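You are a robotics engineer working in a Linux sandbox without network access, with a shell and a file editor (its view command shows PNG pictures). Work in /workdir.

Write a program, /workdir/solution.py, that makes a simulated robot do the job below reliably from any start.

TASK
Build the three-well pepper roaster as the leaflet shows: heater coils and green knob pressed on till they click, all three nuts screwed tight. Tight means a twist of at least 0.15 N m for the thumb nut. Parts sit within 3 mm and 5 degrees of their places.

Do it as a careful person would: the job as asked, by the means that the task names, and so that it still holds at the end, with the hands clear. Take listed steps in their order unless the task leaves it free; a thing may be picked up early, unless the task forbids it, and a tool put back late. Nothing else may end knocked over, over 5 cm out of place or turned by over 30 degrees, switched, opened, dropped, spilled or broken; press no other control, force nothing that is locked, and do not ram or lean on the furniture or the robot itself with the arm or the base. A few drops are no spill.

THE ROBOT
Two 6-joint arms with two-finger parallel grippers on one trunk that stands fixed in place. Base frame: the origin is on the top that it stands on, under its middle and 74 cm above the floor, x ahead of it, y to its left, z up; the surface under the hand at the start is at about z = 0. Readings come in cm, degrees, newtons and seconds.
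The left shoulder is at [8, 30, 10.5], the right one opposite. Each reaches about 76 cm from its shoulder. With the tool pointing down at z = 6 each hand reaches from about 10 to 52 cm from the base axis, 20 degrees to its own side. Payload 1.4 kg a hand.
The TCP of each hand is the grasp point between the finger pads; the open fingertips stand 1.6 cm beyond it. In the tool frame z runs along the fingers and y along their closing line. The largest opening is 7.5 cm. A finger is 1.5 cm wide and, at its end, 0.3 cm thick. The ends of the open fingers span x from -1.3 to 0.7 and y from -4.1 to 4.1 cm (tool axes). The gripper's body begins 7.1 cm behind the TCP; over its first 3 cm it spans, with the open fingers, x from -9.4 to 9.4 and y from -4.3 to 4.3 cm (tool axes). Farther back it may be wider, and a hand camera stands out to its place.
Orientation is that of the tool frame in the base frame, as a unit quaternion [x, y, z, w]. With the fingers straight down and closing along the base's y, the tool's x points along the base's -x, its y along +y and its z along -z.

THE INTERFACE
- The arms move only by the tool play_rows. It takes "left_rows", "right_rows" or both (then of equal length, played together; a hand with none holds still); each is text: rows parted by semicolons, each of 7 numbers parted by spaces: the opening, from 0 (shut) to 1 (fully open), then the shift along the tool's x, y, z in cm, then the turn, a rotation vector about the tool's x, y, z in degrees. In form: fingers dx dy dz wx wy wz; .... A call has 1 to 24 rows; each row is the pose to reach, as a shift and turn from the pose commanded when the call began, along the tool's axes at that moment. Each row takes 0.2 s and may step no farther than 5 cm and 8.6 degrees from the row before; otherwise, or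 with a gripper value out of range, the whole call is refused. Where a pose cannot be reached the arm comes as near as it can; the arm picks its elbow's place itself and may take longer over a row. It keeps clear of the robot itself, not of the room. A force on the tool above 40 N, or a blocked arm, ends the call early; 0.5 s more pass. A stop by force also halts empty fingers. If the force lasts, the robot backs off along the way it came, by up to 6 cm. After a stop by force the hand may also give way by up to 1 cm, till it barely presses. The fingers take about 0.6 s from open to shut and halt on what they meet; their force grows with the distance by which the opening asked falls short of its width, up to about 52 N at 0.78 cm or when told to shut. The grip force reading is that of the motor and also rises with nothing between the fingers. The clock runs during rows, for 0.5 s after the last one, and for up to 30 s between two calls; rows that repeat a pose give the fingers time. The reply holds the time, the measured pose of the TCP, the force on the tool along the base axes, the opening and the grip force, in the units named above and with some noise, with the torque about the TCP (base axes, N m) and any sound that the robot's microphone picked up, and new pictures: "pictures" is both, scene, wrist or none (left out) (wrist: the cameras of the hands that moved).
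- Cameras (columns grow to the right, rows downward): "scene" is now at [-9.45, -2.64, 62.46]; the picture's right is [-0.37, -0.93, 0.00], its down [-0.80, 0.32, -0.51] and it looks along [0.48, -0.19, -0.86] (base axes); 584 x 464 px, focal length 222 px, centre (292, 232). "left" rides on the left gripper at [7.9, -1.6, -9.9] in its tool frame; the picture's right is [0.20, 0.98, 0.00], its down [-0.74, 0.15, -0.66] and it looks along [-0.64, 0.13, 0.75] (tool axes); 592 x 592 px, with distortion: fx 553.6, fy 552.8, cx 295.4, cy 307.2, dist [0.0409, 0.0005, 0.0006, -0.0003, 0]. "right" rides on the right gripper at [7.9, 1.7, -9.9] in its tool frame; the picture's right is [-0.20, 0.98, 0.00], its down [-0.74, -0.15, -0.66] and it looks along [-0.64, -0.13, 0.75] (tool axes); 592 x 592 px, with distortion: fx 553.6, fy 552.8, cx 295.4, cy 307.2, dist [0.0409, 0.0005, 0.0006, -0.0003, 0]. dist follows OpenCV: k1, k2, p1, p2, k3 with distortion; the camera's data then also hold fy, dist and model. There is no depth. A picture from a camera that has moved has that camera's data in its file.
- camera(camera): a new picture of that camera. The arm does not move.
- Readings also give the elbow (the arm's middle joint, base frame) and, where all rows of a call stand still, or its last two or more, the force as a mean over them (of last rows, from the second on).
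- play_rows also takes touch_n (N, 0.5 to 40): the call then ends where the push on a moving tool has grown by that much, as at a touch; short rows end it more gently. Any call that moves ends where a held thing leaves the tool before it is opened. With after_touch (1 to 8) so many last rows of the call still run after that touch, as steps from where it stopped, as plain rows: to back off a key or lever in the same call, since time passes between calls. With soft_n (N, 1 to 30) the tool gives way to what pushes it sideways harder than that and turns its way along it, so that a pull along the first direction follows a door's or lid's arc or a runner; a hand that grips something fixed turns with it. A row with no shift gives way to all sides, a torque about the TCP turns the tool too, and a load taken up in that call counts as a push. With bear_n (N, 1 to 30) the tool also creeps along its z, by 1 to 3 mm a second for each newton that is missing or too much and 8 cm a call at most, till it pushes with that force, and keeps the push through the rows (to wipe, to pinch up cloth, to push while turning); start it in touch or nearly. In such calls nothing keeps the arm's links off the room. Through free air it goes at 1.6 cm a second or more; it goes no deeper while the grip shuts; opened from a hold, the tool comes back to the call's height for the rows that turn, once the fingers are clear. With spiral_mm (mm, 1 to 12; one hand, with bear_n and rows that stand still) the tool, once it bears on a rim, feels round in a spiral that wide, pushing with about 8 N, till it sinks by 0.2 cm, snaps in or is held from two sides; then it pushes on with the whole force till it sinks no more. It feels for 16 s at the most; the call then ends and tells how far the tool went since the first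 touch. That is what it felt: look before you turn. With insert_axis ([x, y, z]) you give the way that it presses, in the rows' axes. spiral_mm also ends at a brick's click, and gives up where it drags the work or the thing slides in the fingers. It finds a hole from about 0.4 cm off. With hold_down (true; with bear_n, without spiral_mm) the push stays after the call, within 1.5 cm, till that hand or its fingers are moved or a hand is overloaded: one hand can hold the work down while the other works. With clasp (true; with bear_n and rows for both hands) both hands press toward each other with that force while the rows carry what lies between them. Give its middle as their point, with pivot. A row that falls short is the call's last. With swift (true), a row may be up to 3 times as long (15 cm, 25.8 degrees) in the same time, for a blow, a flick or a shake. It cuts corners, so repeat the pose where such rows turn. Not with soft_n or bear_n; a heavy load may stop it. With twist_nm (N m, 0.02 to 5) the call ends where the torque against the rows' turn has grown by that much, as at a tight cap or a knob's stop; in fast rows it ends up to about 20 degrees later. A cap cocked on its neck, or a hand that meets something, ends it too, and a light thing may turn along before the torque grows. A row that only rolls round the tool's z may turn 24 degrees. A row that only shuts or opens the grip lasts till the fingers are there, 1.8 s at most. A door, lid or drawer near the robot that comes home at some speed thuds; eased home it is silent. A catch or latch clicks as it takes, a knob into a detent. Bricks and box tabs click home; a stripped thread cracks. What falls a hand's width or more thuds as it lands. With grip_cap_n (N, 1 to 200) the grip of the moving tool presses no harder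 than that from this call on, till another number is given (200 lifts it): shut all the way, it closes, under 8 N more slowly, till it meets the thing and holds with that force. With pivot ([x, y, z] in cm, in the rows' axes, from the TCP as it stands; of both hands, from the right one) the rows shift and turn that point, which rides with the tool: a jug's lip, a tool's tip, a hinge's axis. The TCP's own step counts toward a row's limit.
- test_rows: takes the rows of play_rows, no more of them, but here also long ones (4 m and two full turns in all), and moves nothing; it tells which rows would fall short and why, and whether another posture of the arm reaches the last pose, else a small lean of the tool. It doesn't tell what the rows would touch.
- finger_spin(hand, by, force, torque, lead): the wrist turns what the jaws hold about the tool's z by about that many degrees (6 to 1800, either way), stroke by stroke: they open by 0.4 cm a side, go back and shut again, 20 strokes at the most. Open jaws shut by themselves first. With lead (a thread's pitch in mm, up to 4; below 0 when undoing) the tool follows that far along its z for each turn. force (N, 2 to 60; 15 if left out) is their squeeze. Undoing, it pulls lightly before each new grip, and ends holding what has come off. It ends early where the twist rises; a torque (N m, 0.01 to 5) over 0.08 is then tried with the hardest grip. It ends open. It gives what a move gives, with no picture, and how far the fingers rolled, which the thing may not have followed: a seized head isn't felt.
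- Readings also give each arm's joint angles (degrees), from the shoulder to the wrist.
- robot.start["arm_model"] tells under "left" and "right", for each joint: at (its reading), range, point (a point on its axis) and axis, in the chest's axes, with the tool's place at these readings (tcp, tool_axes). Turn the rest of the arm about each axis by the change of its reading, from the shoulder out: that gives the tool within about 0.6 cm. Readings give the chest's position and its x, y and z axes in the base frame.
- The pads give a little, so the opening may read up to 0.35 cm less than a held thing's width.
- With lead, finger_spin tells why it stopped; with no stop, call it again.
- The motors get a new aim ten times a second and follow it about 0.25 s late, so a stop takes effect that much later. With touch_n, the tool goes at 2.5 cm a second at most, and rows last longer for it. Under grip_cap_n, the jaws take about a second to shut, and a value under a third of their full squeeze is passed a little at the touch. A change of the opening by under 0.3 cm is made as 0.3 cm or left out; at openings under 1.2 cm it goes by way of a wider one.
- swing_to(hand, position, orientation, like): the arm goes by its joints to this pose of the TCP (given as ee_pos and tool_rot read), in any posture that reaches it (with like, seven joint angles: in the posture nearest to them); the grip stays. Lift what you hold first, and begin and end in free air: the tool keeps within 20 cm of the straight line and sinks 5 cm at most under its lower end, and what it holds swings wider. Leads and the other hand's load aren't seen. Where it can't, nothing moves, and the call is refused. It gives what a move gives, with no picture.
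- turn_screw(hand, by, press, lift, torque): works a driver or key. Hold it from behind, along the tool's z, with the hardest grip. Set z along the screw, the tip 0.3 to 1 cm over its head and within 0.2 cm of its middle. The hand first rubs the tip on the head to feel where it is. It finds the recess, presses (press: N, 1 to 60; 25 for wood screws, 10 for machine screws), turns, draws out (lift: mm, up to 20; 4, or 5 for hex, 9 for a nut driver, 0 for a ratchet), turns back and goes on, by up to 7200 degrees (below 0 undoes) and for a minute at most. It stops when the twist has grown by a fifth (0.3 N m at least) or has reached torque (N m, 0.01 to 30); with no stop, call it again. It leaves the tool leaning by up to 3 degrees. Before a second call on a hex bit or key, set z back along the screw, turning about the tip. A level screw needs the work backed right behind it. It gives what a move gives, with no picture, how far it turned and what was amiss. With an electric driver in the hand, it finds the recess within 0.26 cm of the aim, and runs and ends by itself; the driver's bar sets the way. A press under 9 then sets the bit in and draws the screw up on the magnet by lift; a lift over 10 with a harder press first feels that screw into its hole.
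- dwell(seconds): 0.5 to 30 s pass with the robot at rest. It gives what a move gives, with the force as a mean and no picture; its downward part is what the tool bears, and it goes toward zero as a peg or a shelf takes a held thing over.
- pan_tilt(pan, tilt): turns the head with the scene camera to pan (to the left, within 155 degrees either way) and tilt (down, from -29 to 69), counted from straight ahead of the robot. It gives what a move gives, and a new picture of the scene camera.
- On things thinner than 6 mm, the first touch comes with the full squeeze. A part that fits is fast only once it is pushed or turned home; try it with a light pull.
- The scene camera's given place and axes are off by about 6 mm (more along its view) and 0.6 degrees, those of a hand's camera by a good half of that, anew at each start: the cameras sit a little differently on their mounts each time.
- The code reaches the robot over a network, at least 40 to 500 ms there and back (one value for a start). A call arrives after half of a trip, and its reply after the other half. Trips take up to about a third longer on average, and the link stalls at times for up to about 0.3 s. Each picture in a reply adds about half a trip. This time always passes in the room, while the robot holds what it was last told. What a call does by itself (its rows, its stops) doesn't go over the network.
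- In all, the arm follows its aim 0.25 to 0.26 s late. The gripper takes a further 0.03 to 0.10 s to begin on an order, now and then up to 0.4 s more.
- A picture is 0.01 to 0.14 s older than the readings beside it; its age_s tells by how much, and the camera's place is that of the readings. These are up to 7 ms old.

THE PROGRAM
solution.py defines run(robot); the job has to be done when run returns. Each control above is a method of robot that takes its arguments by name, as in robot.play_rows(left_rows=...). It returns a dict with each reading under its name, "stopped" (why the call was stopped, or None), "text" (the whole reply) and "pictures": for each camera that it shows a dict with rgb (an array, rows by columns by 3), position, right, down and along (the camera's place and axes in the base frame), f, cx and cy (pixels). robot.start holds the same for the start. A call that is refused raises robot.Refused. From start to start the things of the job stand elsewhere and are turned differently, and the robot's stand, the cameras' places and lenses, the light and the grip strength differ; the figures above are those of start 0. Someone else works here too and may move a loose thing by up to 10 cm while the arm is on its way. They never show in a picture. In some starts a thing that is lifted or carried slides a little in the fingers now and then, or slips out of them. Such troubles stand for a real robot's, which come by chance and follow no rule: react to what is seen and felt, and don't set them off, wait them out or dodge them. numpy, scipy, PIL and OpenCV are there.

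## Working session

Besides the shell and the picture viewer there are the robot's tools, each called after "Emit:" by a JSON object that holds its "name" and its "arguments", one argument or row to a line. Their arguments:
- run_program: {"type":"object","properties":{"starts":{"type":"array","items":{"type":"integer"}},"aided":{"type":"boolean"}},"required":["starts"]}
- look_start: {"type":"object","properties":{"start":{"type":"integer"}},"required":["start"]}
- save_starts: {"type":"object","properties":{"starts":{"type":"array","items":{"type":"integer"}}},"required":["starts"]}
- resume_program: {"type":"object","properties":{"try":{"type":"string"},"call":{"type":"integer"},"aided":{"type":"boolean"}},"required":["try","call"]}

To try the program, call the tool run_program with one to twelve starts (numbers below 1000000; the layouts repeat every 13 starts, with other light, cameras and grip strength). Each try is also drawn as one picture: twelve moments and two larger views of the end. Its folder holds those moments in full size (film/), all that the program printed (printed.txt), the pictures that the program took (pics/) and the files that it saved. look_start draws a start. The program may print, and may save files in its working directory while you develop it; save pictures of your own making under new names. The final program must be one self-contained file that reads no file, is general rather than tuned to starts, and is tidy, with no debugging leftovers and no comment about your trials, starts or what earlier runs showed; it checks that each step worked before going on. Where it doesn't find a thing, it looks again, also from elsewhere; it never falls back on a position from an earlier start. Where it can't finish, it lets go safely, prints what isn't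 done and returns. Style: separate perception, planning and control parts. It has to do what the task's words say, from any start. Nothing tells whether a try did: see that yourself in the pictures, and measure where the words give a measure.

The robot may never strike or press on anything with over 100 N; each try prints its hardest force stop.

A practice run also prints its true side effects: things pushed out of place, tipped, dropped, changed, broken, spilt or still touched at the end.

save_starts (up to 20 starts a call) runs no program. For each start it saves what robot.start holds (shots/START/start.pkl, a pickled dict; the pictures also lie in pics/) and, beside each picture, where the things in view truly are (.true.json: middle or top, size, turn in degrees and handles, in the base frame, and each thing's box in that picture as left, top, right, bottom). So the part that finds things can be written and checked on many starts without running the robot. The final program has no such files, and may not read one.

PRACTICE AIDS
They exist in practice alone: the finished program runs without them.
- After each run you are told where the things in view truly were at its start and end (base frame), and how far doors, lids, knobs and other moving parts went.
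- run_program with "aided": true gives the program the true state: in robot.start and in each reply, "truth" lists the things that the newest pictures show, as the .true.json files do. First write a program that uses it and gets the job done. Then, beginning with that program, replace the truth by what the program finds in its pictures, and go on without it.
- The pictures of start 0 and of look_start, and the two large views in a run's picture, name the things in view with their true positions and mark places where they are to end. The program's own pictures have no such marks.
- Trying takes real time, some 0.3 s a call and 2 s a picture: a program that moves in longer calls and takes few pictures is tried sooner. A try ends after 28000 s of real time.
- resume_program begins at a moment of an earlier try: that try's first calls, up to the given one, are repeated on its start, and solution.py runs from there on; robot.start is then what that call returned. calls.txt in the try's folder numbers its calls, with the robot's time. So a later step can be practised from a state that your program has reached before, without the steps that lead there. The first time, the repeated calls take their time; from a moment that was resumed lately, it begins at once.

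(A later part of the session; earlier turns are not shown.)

```bash
cd /workdir/dev; cat p5_world.py p6_plan.py
```

```text
# ======================================================================================
# Perception: one Kalman filter over the errors of arms and cameras and the parts' poses
# ======================================================================================
class Belief:
    def __init__(self):
        self.mean, self.cov = np.zeros(0), np.zeros((0, 0))

    def add(self, deviations):
        """New unknowns with these standard deviations. Gives their place in the state."""
        self.mean = np.r_[self.mean, np.zeros(len(deviations))]
        self.cov = block_diag(self.cov, np.diag(np.square(deviations)))
        return slice(len(self.mean) - len(deviations), len(self.mean))

    def fade(self, block, keep, root):
        """Keeps only a share of what is known about some unknowns, and adds noise to them."""
        keep = np.broadcast_to(keep, len(root))
        self.mean[block] *= keep
        self.cov[block] *= keep[:, None]
        self.cov[:, block] *= keep
        self.cov[block, block] += root @ root.T

    def learn(self, slopes, expected, fit):
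        gain = self.cov @ slopes.T @ np.linalg.inv(expected)
        self.mean += gain @ fit.twist
        self.cov -= gain @ (expected - fit.spread) @ gain.T
        self.cov = (self.cov + self.cov.T) / 2


class Mounted:
    """Something that rides on a carrier, or stands fixed if it has none, at a pose that is not known exactly."""

    def __init__(self, belief, carrier, local, root):
        self.belief, self.block = belief, belief.add(np.zeros(6))
        self.mount(carrier, local, root)

    def mount(self, carrier, local, root):
        self.carrier, self.local = carrier, local
        self.belief.fade(self.block, 0.0, root)

    def loosen(self, root):
        self.belief.fade(self.block, 1.0, root)

    @property
    def relative(self):
        return self.local @ twist_motion(self.belief.mean[self.block], ORIGIN)

    @property
    def frame(self):
        return self.relative if self.carrier is None else self.carrier.frame @ self.relative

    def slopes(self, pivot):
        """Its twist about the pivot for each unknown of the filter."""
        result = np.zeros((6, len(self.belief.mean))) if self.carrier is None else self.carrier.slopes(pivot)
        result[:, self.block] += frame_twists(self.frame, pivot)
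        return result


class Hand:
    """Where a tool truly is: the joints are off their readings by offsets, bending, play and a changing rest."""
    WOBBLE = np.array([0.1, 0.1, 0.1, 0.18, 0.18, 0.18])

    def __init__(self, belief, side):
        self.belief, self.side = belief, side
        self.stand = Mounted(belief, None, pose(SHOULDER[side]), spread_of(0.35, 0.35))
        self.blocks = [belief.add(deviations) for deviations in
                       ([1.5] * 6, [0.2, 0.06, 0.06, 0.5, 0.7, 0.7], [0.2] * 6, self.WOBBLE)]
        self.joints, self.lag, self.gap = None, np.zeros(6), WIDEST

    def read(self, joints, lag, gap):
        if self.joints is not None:
            keep = np.exp(-np.abs(joints - self.joints) / 15 - np.abs(joints - self.joints).max() / 60 - 0.003)
            self.belief.fade(self.blocks[-1], keep, np.diag(self.WOBBLE * np.sqrt(1 - keep ** 2)))
        self.joints, self.lag, self.gap = joints, lag, gap

    def _causes(self, joints, lag):
        torques = weight_torques(self.side, joints) + STIFFNESS * lag
        return [np.ones(6), torques, np.tanh(torques / (0.6 * STIFFNESS * FRICTION)), np.ones(6)]

    def errors(self, joints, lag=0.0):
        return sum(self.belief.mean[block] * cause for block, cause in zip(self.blocks, self._causes(joints, lag)))

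    @property
    def footing(self):
        return self.stand.frame @ pose(-SHOULDER[self.side])

    @property
    def true_joints(self):
        return self.joints + self.errors(self.joints, self.lag)

    @property
    def frame(self):
        return self.footing @ tool_pose(self.side, self.true_joints)

    def slopes(self, pivot):
        result, twists = self.stand.slopes(pivot), joint_twists(self.side, self.joints, pivot)
        for block, cause in zip(self.blocks, self._causes(self.joints, self.lag)):
            result[:, block] += twists * cause
        return result


class Part(Mounted):
    def __init__(self, belief, kind):
        super().__init__(belief, None, np.eye(4), spread_of(0, 0))
        self.kind, self.known = kind, False

    @property
    def place(self):
        return self.frame[:3, 3]

    @property
    def body(self):
        return Body(SHAPES[self.kind], self.frame)

    def stand_at(self, frame, doubt):
        """Takes the part to stand upright on the table near this pose."""
        self.mount(None, pose(frame[:3, 3] * (1, 1, 0), about_z(bearing(frame[:3, 0]))),
                   spread_of((doubt, doubt, 0.01), (0.03, 0.03, 8.0 if self.kind in PERIOD else 0.03)))
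        self.known = True


class World:
    """All that the program knows about where things are."""

    def __init__(self):
        self.belief = Belief()
        self.hands = {side: Hand(self.belief, side) for side in SHOULDER}
        self.cameras = {side: Mounted(self.belief, self.hands[side], CAMERA_MOUNT[side], spread_of(0.28, 0.3))
                        for side in SHOULDER}
        self.cameras["scene"] = Mounted(self.belief, None, np.eye(4), spread_of((0.5, 0.5, 0.8), 0.5))
        self.gains = {name: np.ones(3) for name in self.cameras}
        self.parts = [Part(self.belief, kind) for kind, count in COUNTS.items() for _ in range(count)]
        self.base = self.parts[0]
        self.uncalibrated, self.bounds = set(SHOULDER), (47.0, 50.0, -75.0)

    def bodies(self, without=()):
        return [part.body for part in self.parts if part.known and part not in without]

    def take_bounds(self):
        """The leaflet stands just behind the parts, and the room ends some way beside them."""
        bodies = self.bodies()
        self.bounds = (max([self.bounds[0]] + [body.place[0] + body.solids[0].radius - 0.5 for body in bodies]),
                       max([self.bounds[1]] + [body.place[1] + 18 for body in bodies]),
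                       min([self.bounds[2]] + [body.place[1] - 25 for body in bodies]))

    def view(self, name, picture):
        """A picture, with its colours balanced and its camera where it is believed to be."""
        view = View(picture)
        gain = view.mat_gain()
        self.gains[name] = self.gains[name] if gain is None else gain
        view.balance(self.gains[name])
        view.camera = self.cameras[name]
        if name == "scene":
            view.camera.local = view.frame
        view.frame = view.camera.frame
        return view

    def mask_robot(self, view):
        mask = view.silhouette()
        for side, hand in self.hands.items():
            blocks = [carry(hand.frame, block) for block in hand_blocks(side, hand.gap)]
            capsules = arm_capsules(side, hand.true_joints)
            if view.camera.carrier is hand:
                mask |= view.silhouette(blocks[:-1])
            else:
                mask |= view.silhouette(blocks, capsules + [(SHOULDER[side] * (1, 1, 0), SHOULDER[side], 4.5)])
        view.hidden = cv2.dilate(mask, np.ones((7, 7) if view.camera.carrier else (3, 3), np.uint8)) > 0

    def _measure(self, view, thing, pivot, size, sketch, least_share, least_count):
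        """Fits an outline within what the filter allows, and learns from it if it fits well."""
        slopes = thing.slopes(pivot) - view.camera.slopes(pivot)
        sight = pivot - view.eye
        pixel = np.linalg.norm(sight) / view.focal[0]
        noise = block_diag((0.015 + 0.35 * pixel) ** 2 * np.eye(3) + (0.35 * pixel / size) ** 2 * np.outer(sight, sight),
                           (0.05 + 30 * pixel / size) ** 2 * np.eye(3))
        expected = slopes @ self.belief.cov @ slopes.T + noise
        fit = fit_outline(sketch, pivot, expected)
        fit.good = (fit.share >= least_share and fit.count >= least_count
                    and fit.twist @ np.linalg.solve(expected, fit.twist) < 40)
        if fit.good:
            self.belief.learn(slopes, expected, fit)
            view.frame = view.camera.frame
        return fit

    def observe_fingers(self, view):
        """Learns how a hand's camera sits from where it shows its own fingers."""
        hand = view.camera.carrier
        frame, blocks = hand.frame, finger_blocks(hand.gap)

        def sketch(motion, coarseness, _):
            return finger_outline(view, [carry(motion @ frame, block) for block in blocks], 5 * coarseness)
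        return self._measure(view, hand, frame[:3, 3], 4.0, sketch, 0.6, 40)

    def observe(self, view, part, least_share=0.55):
        """Looks for a part close to where it is believed to be."""
        body, others = part.body, self.bodies(without=[part])
        middle = carry(body.frame, UP * body.height / 2)
        spacing = np.clip(0.2 * body.radius * view.focal[0] / np.linalg.norm(middle - view.eye), 1.5, 5.0)

        def sketch(motion, coarseness, beyond):
            return body_outline(view, Body(body.solids, motion @ body.frame), others, spacing * coarseness, beyond)
        return self._measure(view, part, middle, max(body.radius, body.height / 2), sketch, least_share, 10)

    def free_for(self, part, places):
        """Whether the part could stand at each of these places, given the others."""
        free = np.all([np.linalg.norm(places - foot.place, axis=-1) > 5 for foot in FEET], axis=0)
        for other in self.parts:
            if other.known and other is not part and other.carrier is None:
                reach = SHAPES[part.kind][0].radius + SHAPES[other.kind][0].radius - 0.8
                free &= np.linalg.norm(places - other.place, axis=-1) > reach
        return free

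    def search(self, view, kind):
        """Looks anywhere in the picture for the parts of this kind that are not known."""
        missing = [part for part in self.parts if part.kind == kind and not part.known]
        if not missing:
            return
        for frame, _ in likely_poses(view, kind, lambda places: self.free_for(missing[0], places), len(missing) + 3):
            if missing and self.free_for(missing[0], frame[:3, 3]):
                missing[0].stand_at(frame, 1.0)
                if self.observe(view, missing[0], 0.6).good:
                    missing.pop(0)
                else:
                    missing[0].known = False


# ======================================================================================
# Planning: free space, routes and viewpoints. Joint angles here are the true ones.
# ======================================================================================
FAR_ENOUGH, TRAVEL_GAP, LEAST_ROOM = 4.0, 2.5, 2.5


class Trouble(Exception):
    """A step cannot go on as planned."""


def _skin(block, spacing):
    """Points on the sides and ends of a block."""
    rings = [ring for low, high in zip(block, block[1:]) for ring in
             np.linspace(low, high, 2 + int(np.linalg.norm(high - low, axis=1).max() / spacing))[:-1]] + [block[-1]]
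    lines = [(ring[k], ring[k - 1]) for ring in rings for k in range(4)]
    lines += [((ring[0] + ring[3]) / 2, (ring[1] + ring[2]) / 2) for ring in (block[0], block[-1])]
    return np.vstack([np.linspace(start, end, 1 + int(np.linalg.norm(end - start) / spacing), endpoint=False)
                      for start, end in lines])


def _beads(capsules):
    """Capsules as strings of spheres, in rows of x, y, z and radius."""
    return np.vstack([np.linspace(np.r_[start, radius], np.r_[end, radius], 2 + int(np.linalg.norm(end - start) / radius))
                      for start, end, radius in capsules])


def _as_beads(points, radius):
    return np.c_[points, np.broadcast_to(radius, len(points))]


_FINGER_SKIN = np.vstack([_skin(corners(FINGER[:4]), 0.6), _skin(corners(FINGER[3:]), 1.1)])
FINGER_BEADS = _as_beads(_FINGER_SKIN, 0.035 * (TIP - _FINGER_SKIN[:, 2]))
CASE_BEADS = {side: _as_beads(np.vstack([_skin(block, 1.3) for block in hand_blocks(side, 0)[2:]]), 0.4)
              for side in SHOULDER}


def hand_beads(side, gap):
    one = FINGER_BEADS + (0, gap / 2, 0, 0)
    return np.vstack([one, one * (1, -1, 1, 1), CASE_BEADS[side]])


def body_beads(body):
    beads = []
    for solid in body.solids:
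        angles = np.linspace(0, 2 * np.pi, 6 + int(5 * solid.radius), endpoint=False)
        for height in np.linspace(solid.foot, solid.top, 2 + int((solid.top - solid.foot) / 3)):
            beads.append(np.c_[solid.x + solid.radius * np.cos(angles), solid.y + solid.radius * np.sin(angles),
                               np.full(len(angles), height)])
    return _as_beads(carry(body.frame, np.vstack(beads)), 0.0)


def body_gap(beads, body):
    """The least distance between spheres and a body, up to FAR_ENOUGH."""
    local = (beads[:, :3] - body.place) @ body.frame[:3, :3]
    reach = FAR_ENOUGH + beads[:, 3]
    near = (local[:, 2] < body.height + reach) & (np.hypot(local[:, 0], local[:, 1]) < body.radius + reach)
    if not near.any():
        return FAR_ENOUGH
    (x, y, z), radii, least = local[near].T, beads[near, 3], FAR_ENOUGH
    for solid in body.solids:
        aside = np.hypot(x - solid.x, y - solid.y) - solid.radius
        for hole_x, hole_y, radius in solid.holes:
            aside = np.maximum(aside, radius - np.hypot(x - hole_x, y - hole_y))
        above = np.maximum(solid.foot - z, z - solid.top)
        distance = np.where((aside > 0) & (above > 0), np.hypot(aside, above), np.maximum(aside, above))
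        least = min(least, (distance - radii).min())
    return least


class Space:
    """The room that one arm has, with what it holds, among the things as they are now believed to be."""

    def __init__(self, world, side, load=None, ignore=()):
        self.side, hand = side, world.hands[side]
        self.footing, self.errors, self.here = hand.footing, hand.errors(hand.joints), hand.true_joints
        self.bodies = world.bodies(without=[load, *ignore]) + FEET
        self.load = np.zeros((0, 4)) if load is None else body_beads(Body(SHAPES[load.kind], load.relative))
        other = world.hands[OTHER[side]]
        gripper = [(carry(other.frame, (x, 0, -7)), carry(other.frame, (0, 0, -1)), 4.5) for x in (-7, 7)]
        self.robot = _beads(arm_capsules(other.side, other.true_joints) + gripper + [POLE])
        self.back, self.left, self.right = world.bounds

    def tool_at(self, joints):
        return self.footing @ tool_pose(self.side, joints)

    def room(self, joints):
        return -90.0 if joints is None else joint_room(joints - self.errors)

    def solve(self, tool, room=LEAST_ROOM):
        joints = joints_for(self.side, inverse(self.footing) @ tool)
        return joints if self.room(joints) >= room else None

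    def gap(self, joints, opening, table=True):
        """The least distance of arm, hand and load from anything else, up to FAR_ENOUGH."""
        tool, capsules = self.tool_at(joints), arm_capsules(self.side, joints)
        held = np.vstack([hand_beads(self.side, opening), self.load])
        held[:, :3] = carry(tool, held[:, :3])
        upper, lower = _beads(capsules[:2]), _beads(capsules[2:])
        beads = np.vstack([lower, held])
        x, y, z, radii = beads.T
        leaflet = np.minimum(0.88 * (self.back + 0.52 * np.minimum(z, 28) - x), 99)
        walls = np.minimum(np.maximum(leaflet, np.minimum(z - 28, 72 - x)), np.minimum(self.left - y, y - self.right))
        least = min(FAR_ENOUGH, (walls - radii).min(), (z - radii).min() if table else FAR_ENOUGH)
        coarse = np.vstack([upper, lower, held[::12] + (0, 0, 0, 1.0)])
        least = min(least, (cdist(coarse[:, :3], self.robot[:, :3]) - coarse[:, 3:] - self.robot[:, 3]).min() - 1.0)
        low, high = (beads[:, :3] - radii[:, None]).min(0), (beads[:, :3] + radii[:, None]).max(0)
        for body in self.bodies:
            reach = max(body.radius, body.height) + FAR_ENOUGH
            if (body.place > low - reach).all() and (body.place < high + reach).all():
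                least = min(least, body_gap(beads, body))
        return least

    def raised(self, joints, height):
        """A posture with the TCP above its present place, leaning and drawn in no more than the arm needs."""
        tool = self.tool_at(joints)
        if tool[2, 3] >= height:
            return joints
        out = unit((tool[:3, 3] - SHOULDER[self.side]) * (1, 1, 0))
        changes = [(pull, pitch) for pull in (0, 2, 5, 9, 14, -3, -7, -12) for pitch in range(0, 66, 3)]
        for pull, pitch in sorted(changes, key=lambda change: 4 * abs(change[0]) + change[1]):
            found = self.solve(pose(np.r_[tool[:2, 3], height] - pull * out, turn(pitch * np.cross(out, UP)) @ tool[:3, :3]))
            if found is not None:
                return found
        return joints

    def ascent(self, joints, height):
        steps = [joints]
        start = self.tool_at(joints)[2, 3]
        for level in np.linspace(start, height, 2 + int(max(height - start, 0) / 3.5))[1:]:
            steps.append(self.raised(steps[-1], level))
        return steps

    def stride(self, start, end):
        """The length of a move, with turns counted as the way that they take the hand's corners."""
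        motion = inverse(self.tool_at(start)) @ self.tool_at(end)
        return max(np.linalg.norm(motion[:3, 3]), 0.55 * np.linalg.norm(turn_vector(motion[:3, :3])),
                   0.45 * np.abs(end - start).max())

    def dense(self, stops):
        return np.vstack([np.linspace(start, end, 1 + int(self.stride(start, end) / 1.5), endpoint=False)
                          for start, end in zip(stops, stops[1:])] + [stops[-1]])

    def _slack(self, path, opening, end_gaps):
        """The gaps along a path, or None where it comes closer to something than its ends require."""
        places = np.array([self.tool_at(joints)[:3, 3] for joints in path])
        needed = np.minimum.reduce([0.7 * max(gap, 0) + min(gap, 0) - 0.15 + 0.2 * np.linalg.norm(places - end, axis=1)
                                    for gap, end in zip(end_gaps, places[[0, -1]])])
        gaps = np.zeros(len(path))
        for index in np.argsort(np.arange(len(path)) % 4, kind="stable"):
            gaps[index] = self.gap(path[index], opening)
            if gaps[index] < min(needed[index], TRAVEL_GAP):
                return None
        return gaps

    def route(self, goal, opening, start=None):
        """A clear path to these joint angles, and the gaps along it: straight, or else over the top."""
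        start = self.here if start is None else start
        end_gaps = [self.gap(joints, opening) for joints in (start, goal)]
        heights = [self.tool_at(joints)[2, 3] for joints in (start, goal)]
        tops = [0.0] + [top for top in (8, 12, 16, 20, 24, 28, 33, 39) if top > min(heights)]
        for folded in (False, True):
            for top in tops:
                up, down = self.ascent(start, top), self.ascent(goal, top)[::-1]
                between = [np.r_[end[0], PARKED[1:5], end[5]] for end in (up[-1], down[0])] if folded else []
                path = self.dense(up + between + down)
                gaps = self._slack(path, opening, end_gaps)
                if gaps is not None:
                    return path, gaps
        raise Trouble(f"the {self.side} arm has no clear way")

    def viewpoints(self, target, distance, opening=WIDEST, elevations=(50, 65, 85), azimuths=range(0, 360, 30)):
        """Postures from which the hand's camera sees a point, the handiest first."""
        found, mount = [], inverse(CAMERA_MOUNT[self.side])
        for elevation in elevations:
            for azimuth in azimuths:
                camera = about_z(azimuth) @ about_y(-90 - elevation)
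                for roll in range(0, 360, 30):
                    frame = pose(target - distance * camera[:, 2], camera @ about_z(roll) @ about_x(-9))
                    joints = self.solve(frame @ mount, 6.0)
                    if joints is not None and abs(joints[4] - 90) < 60:
                        found.append(joints)
        for joints in sorted(found, key=lambda joints: np.linalg.norm((joints - self.here) * (1, 1, 1, 0.6, 0.6, 0.4))):
            if self.gap(joints, opening) >= TRAVEL_GAP + 0.5:
                yield joints
```

```bash
cd /workdir/dev; cat p7_control.py p8_job.py dbg.py x1.py dv.py mk.sh; sed -n 1,60p g8.py
```

```text
# ======================================================================================
# Control: moving the soft arms exactly, and pushing with a known force
# ======================================================================================
MOST_ROWS = 24
SHAKE = FRICTION * (1, 1, -1, 1, 1, 1)
CALMING = np.linspace(1.5, 0.6, 8)


class Arm:
    """Drives one arm in joint space. `aim` is the commanded posture, `droop` how far the arm rests from it."""

    def __init__(self, rig, side):
        self.rig, self.side, self.hand = rig, side, rig.world.hands[side]
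        self.aim, self.droop, self.opening = None, np.array([0.0, 0.15, 0.1, 0.0, 0.0, 0.0]), WIDEST
        self.force, self.load, self.aim_known = np.zeros(3), None, False

    def read(self, reply):
        rotation = Rotation.from_quat(reply[self.side + "_tool_rot"]).as_matrix()
        joints = joints_for(self.side, pose(reply[self.side + "_ee_pos"], rotation))
        if joints is None:
            joints = np.delete(reply[self.side + "_joint angles"], 2)
        if self.aim is None:
            self.aim = joints - self.droop
        self.hand.read(joints, joints - self.aim, reply[self.side + "_finger_gap"])
        self.force = np.array(reply[self.side + "_contact_force"])

    def space(self, ignore=()):
        return Space(self.rig.world, self.side, self.load, ignore)

    def aim_for(self, joints, force=ORIGIN, point=None):
        """The command that brings the true joints here while the tool exerts a force at a point."""
        tool = self.hand.footing @ tool_pose(self.side, joints)
        pulls = [(force, tool[:3, 3] if point is None else point)]
        if self.load is not None:
            pulls.append((WEIGHT[self.load.kind] * UP, (tool @ self.load.relative)[:3, 3]))
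        torques = sum(np.degrees(joint_twists(self.side, joints, at)[:3]).T @ pull for pull, at in pulls) / 100
        lag = -torques / STIFFNESS
        return joints - self.hand.errors(joints, lag * 0) - lag - self.droop

    def play(self, aims, openings=None, pictures=False, **options):
        """Plays these commanded postures, one a row. Gives the last reply."""
        aims = np.clip(aims, JOINT_LOW + 0.3, JOINT_HIGH - 0.3)
        openings = np.broadcast_to(self.opening if openings is None else openings, len(aims))
        for first in range(0, len(aims), MOST_ROWS):
            start, rows = inverse(tool_pose(self.side, self.aim)), []
            for aim, opening in zip(aims[first:first + MOST_ROWS], openings[first:]):
                step = start @ tool_pose(self.side, aim)
                values = [np.clip(opening / WIDEST, 0, 1), *step[:3, 3], *turn_vector(step[:3, :3])]
                rows.append(" ".join(f"{value:.4f}" for value in values))
            if pictures and first + MOST_ROWS >= len(aims):
                options["pictures"] = pictures
            reply = self.rig.robot.play_rows(**{self.side + "_rows": ";".join(rows)}, **options)
            self.aim, self.opening = aim, opening
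            if reply["stopped"]:
                self.aim, self.aim_known = None, False
            self.rig.read(reply)
            if reply["stopped"]:
                raise Trouble(f"the {self.side} arm was stopped: {reply['stopped']}")
        return reply

    def _bridged(self, aims):
        """The aims, led up to from the present one in steps that a row may take."""
        count = int(np.abs(aims[0] - self.aim).max() / 1.5)
        return np.vstack([np.linspace(self.aim, aims[0], count + 2)[1:-1], aims])

    def travel(self, goal, opening=None, ignore=(), pictures=False):
        """Goes to a posture by a clear way, the slower the closer it comes to things."""
        space = self.space(ignore)
        opening = self.opening if opening is None else opening
        path, gaps = space.route(goal, max(opening, self.hand.gap))
        return self.follow(space, path, gaps, opening, pictures)

    def follow(self, space, path, gaps, opening=None, pictures=False):
        lengths = np.array([space.stride(start, end) for start, end in zip(path, path[1:])]) + 1e-3
        speeds = np.clip(0.5 + 0.85 * ndimage.minimum_filter1d(gaps, 3), 0.6, 3.8)
        way = np.r_[0, np.cumsum(lengths)]
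        speeds = np.minimum(speeds, np.sqrt(1.0 + 1.6 * np.minimum(way, way[-1] - way)))
        times = np.r_[0, np.cumsum(2 * lengths / (speeds[1:] + speeds[:-1]))]
        moments = np.linspace(0, times[-1], 2 + int(times[-1]))[1:]
        rows = np.array([np.interp(moments, times, column) for column in np.transpose(path)]).T
        aims = [self.aim_for(joints) for joints in rows]
        return self.play(self._bridged(aims + aims[-1:] * bool(pictures)), opening, pictures)

    def shaken(self, aims, calming=CALMING):
        """These aims with a fine shake laid over them that frees the joints of friction, and then dies away."""
        sizes = np.r_[np.full((len(aims) + 1) // 2, 1.1), calming]
        shake = np.repeat(sizes * (-1) ** np.arange(len(sizes))[::-1], 2)
        middles = np.vstack([aims, np.tile(aims[-1], (len(shake) - len(aims), 1))])
        return np.vstack([middles + shake[:, None] * SHAKE, aims[-1]])

    def settle(self, tool, within=0.1, pictures=False, speed=0.6):
        """Brings the tool to a nearby pose in free air along a straight line."""
        for attempt in range(3):
            line = self.line(tool, speed)
            aims = [self.aim_for(joints) for joints in line]
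            reply = self.play(self._bridged(self.shaken(aims)), pictures=pictures if attempt == 0 else False)
            miss = self.hand.joints - self.aim - (line[-1] - self.hand.errors(line[-1]) - aims[-1])
            if self.aim_known:
                self.droop = self.droop + miss * np.where(np.abs(miss) > 0.4, 0.8, 0.25)
            else:
                self.aim, self.aim_known = self.aim + miss, True
            if pictures or np.linalg.norm(self.hand.frame[:3, 3] - tool[:3, 3]) < within:
                break
        return reply

    def line(self, tool, speed):
        """True joint angles along the straight way to a pose, `speed` cm apart."""
        start = self.hand.frame
        twist = motion_twist(tool @ inverse(start), start[:3, 3])
        count = 1 + int(max(np.linalg.norm(twist[:3]), 0.2 * np.linalg.norm(twist[3:])) / speed)
        to_arm = inverse(self.hand.footing)
        line = [joints_for(self.side, to_arm @ twist_motion(share * twist, start[:3, 3]) @ start)
                for share in np.linspace(0, 1, count + 1)[1:]]
        if any(joints is None for joints in line):
            raise Trouble(f"the {self.side} arm is too short")
        return line

    def grip(self, opening, **options):
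        return self.play([self.aim] * 2, opening, **options)


class Rig:
    """The robot with its two arms, and the world that its readings and pictures keep up to date."""

    def __init__(self, robot):
        self.robot, self.world = robot, World()
        self.arms = {side: Arm(self, side) for side in SHOULDER}
        self.read(robot.start)

    def read(self, reply):
        for arm in self.arms.values():
            arm.read(reply)

    def view(self, name, reply=None):
        """The picture of a camera in a reply, or a new one, with the robot masked out."""
        reply = self.robot.camera(camera=name) if reply is None else reply
        view = self.world.view(name, reply["pictures"][name])
        if name in self.world.uncalibrated and self.arms[name].load is None and self.world.observe_fingers(view).good:
            self.world.uncalibrated.remove(name)
        self.world.mask_robot(view)
        return view


# ======================================================================================
# The job
# ======================================================================================
ASIDE = {"left": -30.0, "right": -55.0}


class Job:
    def __init__(self, robot):
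        self.rig = Rig(robot)
        self.world, self.arms = self.rig.world, self.rig.arms

    def rise_from_start(self):
        """Straight up and back, before anything is known about the table."""
        for arm in self.arms.values():
            self.rig.view(arm.side, self.rig.robot.start)
            space = arm.space()
            up = space.ascent(space.raised(space.here, space.tool_at(space.here)[2, 3] + 1.5), 30.0)
            path = space.dense([space.here] + up + [PARKED])
            arm.follow(space, path, np.linspace(0.5, 12, len(path)))

    def park(self, arm, swing=None):
        goal = np.r_[ASIDE[arm.side] if swing is None else swing, PARKED[1:]]
        if np.abs(arm.hand.joints - goal).max() > 8:
            arm.travel(goal)

    def take_in(self, view):
        """Refines all the known parts that a view shows, and searches it for the others."""
        for part in self.world.parts:
            if part.known and view.covers(part.body):
                self.world.observe(view, part)
        for kind in COUNTS:
            self.world.search(view, kind)
        self.world.take_bounds()


import pickle,time,json,os,sys,traceback
np.set_printoptions(precision=2,suppress=True,linewidth=220)
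_src=open('/workdir/dev/dv.py').read()
exec(_src[_src.index('def loadp'):_src.index('#END')])
class Spy:
    def __init__(s,robot,n=0): s.r=robot; s.n=n; s.start=robot.start; s.Refused=robot.Refused; s.last=robot.start; s.truth=robot.start.get('truth'); s.t=robot.start['time_s']
    def __getattr__(s,k):
        if k.startswith('__'): raise AttributeError(k)
        f=getattr(s.r,k)
        def g(**kw):
            r=f(**kw); s.n+=1; s.last=r; s.t=r.get('time_s',s.t)
            if r.get('pictures') and r.get('truth'): s.truth=r['truth']
            ex=[l for l in r['text'].split('\n') if not l.startswith(('left','right','chest','head','time','truth','picture'))]
            if ex and k!='camera': print('  [%d t=%.0f] %s'%(s.n,s.t,' | '.join(ex)[:300]))
            return r
        return g
VIEWS=[]
def spy_views(rig):
    old=Rig.view
    def view(self,name,reply=None):
        v=old(self,name,reply); r=self.robot; v.tag='%03d_%s'%(r.n,name)
        pickle.dump(dict(name=name,world=self.world,truth=r.truth,picture={k:x for k,x in (reply or r.last)['pictures'][name].items()}),open('v%s.pkl'%v.tag,'wb'))
        return v
    Rig.view=view
def save(job,name):
    r=job.rig.robot; job.rig.robot=None; pickle.dump((job,r.n,r.truth),open('ck_%s.pkl'%name,'wb')); job.rig.robot=r; print('CHECKPOINT',name,'call',r.n,'t',r.t)
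def load(robot,path):
    job,n,tr=pickle.load(open('/workdir/runs/'+path,'rb')); job.rig.robot=Spy(robot,n); job.rig.robot.truth=tr; spy_views(job.rig); return job
def fresh(robot):
    job=Job(Spy(robot)); spy_views(job.rig); return job
def show(job,v,text='',sc=1): cv2.imwrite('o%s.jpg'%v.tag,drawall(job.world,v,sc,v.tag+' '+text)[:,:,::-1])
def things(job):
    t=job.rig.robot.truth
    return [x for x in (t['things'] if isinstance(t,dict) else t) if x['name'] in KIND]
def fill(job):
    W=job.world
    for t in things(job):
        F=truth_frame(t); k=KIND[t['name']]; ps=[p for p in W.parts if p.kind==k]
        if not any(p.known and flat_distance(p.place,F[:3,3])<3 for p in ps):
            fr=[p for p in ps if not p.known]
            print('  filled' if fr else '  WRONG',k,F[:2,3])
            if fr: fr[0].stand_at(F,0.5)
    W.take_bounds()
import types
_m=types.ModuleType('solmod'); sys.modules['solmod']=_m
for _k,_v in list(globals().items()):
    if isinstance(_v,type) and _v.__module__ in (__name__,'builtins') and _k in ('Belief','Mounted','Hand','Part','World','Arm','Rig','Job','Grip','Grasp','Body','Solid','Seat'): _v.__module__='solmod'; setattr(_m,_k,_v)
def run(robot):
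    job=fresh(robot); W=job.world; rig=job.rig
    job.rise_from_start()
    v=rig.view('scene'); job.take_in(v); show(job,v,sc=2); fill(job)
    for a in job.arms.values(): job.park(a)
    v=rig.view('scene'); job.take_in(v); show(job,v,sc=2); fill(job)
    print([p.kind for p in W.parts if not p.known],W.bounds)
    save(job,'survey')
    K=lambda k:[p for p in W.parts if p.kind==k and p.known]
    for side,ts in (('left',[(W.base,36),(K('well')[0],30),(K('coil')[0],25),(K('lid')[0],17),(K('lid')[1],17)]),('right',[(W.base,36),(K('shell')[0],32),(K('plate')[0],28),(K('nut')[0],17),(K('knob')[0],17),('shaft',22)])):
        a=job.arms[side]
        for p,d in ts:
            tg=carry(W.base.frame,SHAFT+UP*3) if p=='shaft' else carry(p.frame,UP*p.body.height/2)
            for el in ((35,45),(65,80)):
                q=next(a.space().viewpoints(tg,d,elevations=el),None)
                if q is None: print('no view',side,getattr(p,'kind',p),el); continue
                try: r=a.travel(q,pictures='wrist')
                except Trouble as e: print(e); continue
                v=rig.view(side,r); T0=a.hand.frame; o=''
                for x in sorted(W.parts,key=lambda x:x is not p):
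                    if x.known and v.covers(x.body):
                        f=W.observe(v,x); o+=' %s %.2f%s'%(x.kind,f.share,'' if f.good else '!')
                print(v.tag,motion_twist(a.hand.frame@inverse(T0),T0[:3,3]),o); show(job,v)
        job.park(a)
        print(side,[W.belief.mean[b] for b in a.hand.blocks[:3]],W.belief.mean[a.hand.stand.block],W.uncalibrated)
    save(job,'end')
import sys,json,copy,pickle,time,glob,os
for _f in sorted(glob.glob('/workdir/dev/p[0-9]_*.py')): exec(compile(open(_f).read(),_f,'exec'))
np.set_printoptions(precision=2,suppress=True,linewidth=200)
def loadp(f):
    d=json.load(open(f+'.json')); d['rgb']=cv2.imread(f+'.png')[:,:,::-1]; return d
def draw(v,outs,sc=1,rot=True,text=''):
    im=cv2.resize(np.clip(v.rgb,0,255).astype(np.uint8),None,fx=sc,fy=sc,interpolation=cv2.INTER_CUBIC).copy()
    h=cv2.resize(v.hidden.astype(np.uint8),im.shape[1::-1],interpolation=cv2.INTER_NEAREST)
    im[(h>0)&(cv2.erode(h,np.ones((3,3)))==0)]=(255,0,255)
    for o in outs:
        if not len(o): continue
        off,w=o.search(3)
        for p,a,b in zip(o.pixels,off,w):
            c=(0,255,0) if b>0.2 and abs(a)<1 else (255,255,0) if b>0.2 else (255,0,0)
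            q=((p+0.5)*sc-0.5).round().astype(int); cv2.rectangle(im,tuple(q),tuple(q+(1 if sc>1 else 0)),c,-1)
    im=np.ascontiguousarray(im[::-1,::-1]) if rot and im.shape[0]==im.shape[1] else im
    cv2.putText(im,text,(4,14),0,0.45,(255,255,0),1)
    return im
def drawall(W,v,sc=1,text='',sp=4):
    return draw(v,[body_outline(v,p.body,W.bodies([p]),sp) for p in W.parts if p.known],sc,text=text)
def sheet(ims,cols,out='/tmp/m1.png'):
    h=max(i.shape[0] for i in ims); w=max(i.shape[1] for i in ims)
    W=np.zeros((h*((len(ims)+cols-1)//cols),w*min(cols,len(ims)),3),np.uint8)
    for k,i in enumerate(ims): W[k//cols*h:k//cols*h+i.shape[0],k%cols*w:k%cols*w+i.shape[1]]=i
    cv2.imwrite(out,W[:,:,::-1])
KIND={'roaster base':'base','clay well':'well','heater coil':'coil','roaster shell':'shell','roaster top plate':'plate','well lid':'lid','thumb nut':'nut','green knob':'knob'}
def read_pose(r,s): return pose(r[s+'_ee_pos'],Rotation.from_quat(r[s+'_tool_rot']).as_matrix())
def world_of(r):
    W=World()
    for s,h in W.hands.items(): h.read(joints_for(s,read_pose(r,s)),np.zeros(6),r[s+'_finger_gap'])
    return W
def truth_frame(t):
    T=pose([*t['centre'][:2],t['foot_top_z'][0]],about_z(t['yaw']+90))
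    return T@pose([2.1,0,0]) if t['name']=='roaster base' else T
#END
sys.modules.setdefault('solmod',sys.modules[__name__])
def lv(run,tag):
    d=pickle.load(open(glob.glob(f'/workdir/runs/{run}/v{tag}*.pkl')[0],'rb')); return d
def crop(run,tag,x,y,w,s=480):
    im=np.ascontiguousarray(np.asarray(lv(run,tag)['picture']['rgb'])[::-1,::-1]); return (255*(cv2.resize(im[y:y+w,x:x+w],(s,s),interpolation=cv2.INTER_CUBIC)/255.)**.75).astype(np.uint8)
#!/bin/bash
cd /workdir/dev; cat p[0-9]_*.py dbg.py "$@" > ../solution.py; python -m py_compile ../solution.py
from ba import *
LOOKS[COIL_RIM]=(165,161,152);LOOKS[COIL_SIDE]=(85,84,80);LOOKS[COIL_INSIDE]=(105,101,94);LOOKS[LID_FACE]=(125,120,116);LOOKS[PLATE_FACE]=(125,122,116);LOOKS[GREEN]=(50,105,58);LOOKS[RED]=(120,42,36);LOOKS[BRASS]=(115,85,25);LOOKS[BRASS_SIDE]=(62,54,22);LOOKS[CLAY]=(135,76,48);LOOKS[PLINTH]=(150,143,132)
G=dict(d=4.6,ro=3.85,ri=3.6,zf=3.2,zr=3.85,rod=7.0,zd=2.4,rp=8.62,zp=2.92,rp2=8.42,zt=15.6,rr=0.29,R=9.38,z0=0.48,
 wr=2.98,wi=2.51,wh=11.2,w0=0.3,cr=3.5,ci=3.22,ch=7.4,c2=6.7,c1=1.0,c0=0.15,cf=3.5,cm=3.4,sr=9.03,si=8.7,sh=11.2,s1=1.45,s2=9.36,sw=0.46,pr=9.3,pt=0.3,ph=3.1,pd=4.6,prh=0.4,kr=0.7,kz=2.75,shaft=11.5,zs=3.35,sh_r=0.3,
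 lr=3.05,l1=0.75,l2=1.0,l3=1.4,lk=0.9,l4=3.05,nr=1.1,nh=1.4,nb=0.33,gt=1.2,gh=1.7,gr=1.3,g1=1.2)
def shapes(G):
    s=[Solid(G['R'],G['z0'],G['zd'],BLACK),Solid(G['rp'],G['zd'],G['zp'],PLINTH),Solid(G['rp2'],G['zp'],G['zf'],PLINTH)]
    s+=[Solid(G['ro'],G['zf'],G['zr'],BRASS,at=G['d']*direction(a),bore=G['ri']) for a in (0,120,240)]
    s+=[Solid(G['rr'],G['zf'],G['zt'],STEEL,at=G['rod']*direction(a)) for a in (60,180,300)]
    s+=[Solid(2.4,0,2.2,BLACK,at=(-11.2,0),outlined=False),Solid(G['sh_r'],2.2,G['zs'],(COIL_RIM,BLACK,BLACK),at=(-G['shaft'],0))]
    return dict(base=s,
     well=[Solid(G['wr'],G['w0'],G['wh'],(CLAY,CLAY,CLAY_INSIDE),bore=G['wi']),Solid(2.7,0.2,1,CLAY_INSIDE,outlined=False)],
     coil=[Solid(G['cr'],G['c2'],G['ch'],COIL_RIM,bore=G['ci']),Solid(G['cf'],G['c0'],G['c1'],COIL_RIM,bore=3.25),Solid(G['cm'],G['c1'],G['c2'],COIL_SIDE,bore=3.25),Solid(3.3,0,7.0,(COIL_RIM,COIL_INSIDE,COIL_INSIDE),bore=3.1,outlined=False)],
     shell=[Solid(G['sr'],0,G['sh'],(ENAMEL_RIM,ENAMEL,ENAMEL),bore=G['si'])]+[Solid(G['sr']+0.01,z,z+G['sw'],RED,bore=G['sr']-0.05) for z in (G['s1'],G['s2'])],
     plate=[Solid(G['pr'],0,G['pt'],(PLATE_FACE,SHADE,SHADE),holes=[(*(G['pd']*direction(a))[:2],G['ph']) for a in (0,120,240)]+[(*(G['rod']*direction(a))[:2],G['prh']) for a in (60,180,300)]),Solid(G['kr'],G['pt'],G['kz'],BLACK)],
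     lid=[Solid(G['lr'],G['l1'],G['l2'],(LID_FACE,SHADE,SHADE)),Solid(G['lk'],G['l3'],G['l4'],RED),Solid(1.0,1.0,G['l3'],LID_FACE,outlined=False),Solid(2.3,0,0.8,SHADE,outlined=False)],
     nut=[Solid(G['nr'],0,G['nh'],(BRASS,BRASS_SIDE,SHADE),bore=G['nb'])],
     knob=[Solid(G['gt'],G['g1'],G['gh'],GREEN),Solid(G['gr'],0,G['g1'],GREEN)])
if __name__=='__main__':
  D=pickle.load(open('/tmp/g8.pkl','rb')); G0=dict(G)
  for run,(L,things) in D.items():
    vs=[]; G=dict(G0)
    for pic,F,hid,tag in L:
        v=View(pic); v.frame=F; v.read=F.copy(); v.hidden=hid; v.tag=tag; vs.append(v)
    bundle(vs,things,shapes,G,[k for k in G if k not in ('sh','wh','zt')],iters=(8,6,5,4,3,3,2.5),camsd=(0.8,1),verbose=False)
    S=shapes(G)
    ims=[draw(v,[Outline(v,[Body(k,T,S[k]) for k,T in things])]) for v in vs if v.tag[-9:-6] in('011','014','023') or v.tag[:3] in ('011','014','023')]
    sheet(ims,3,'/tmp/%s.png'%run)
    print([(v.tag,motion_twist(v.frame@inverse(v.read),v.eye+15*v.frame[:3,2])[:3].round(1)) for v in vs])
```

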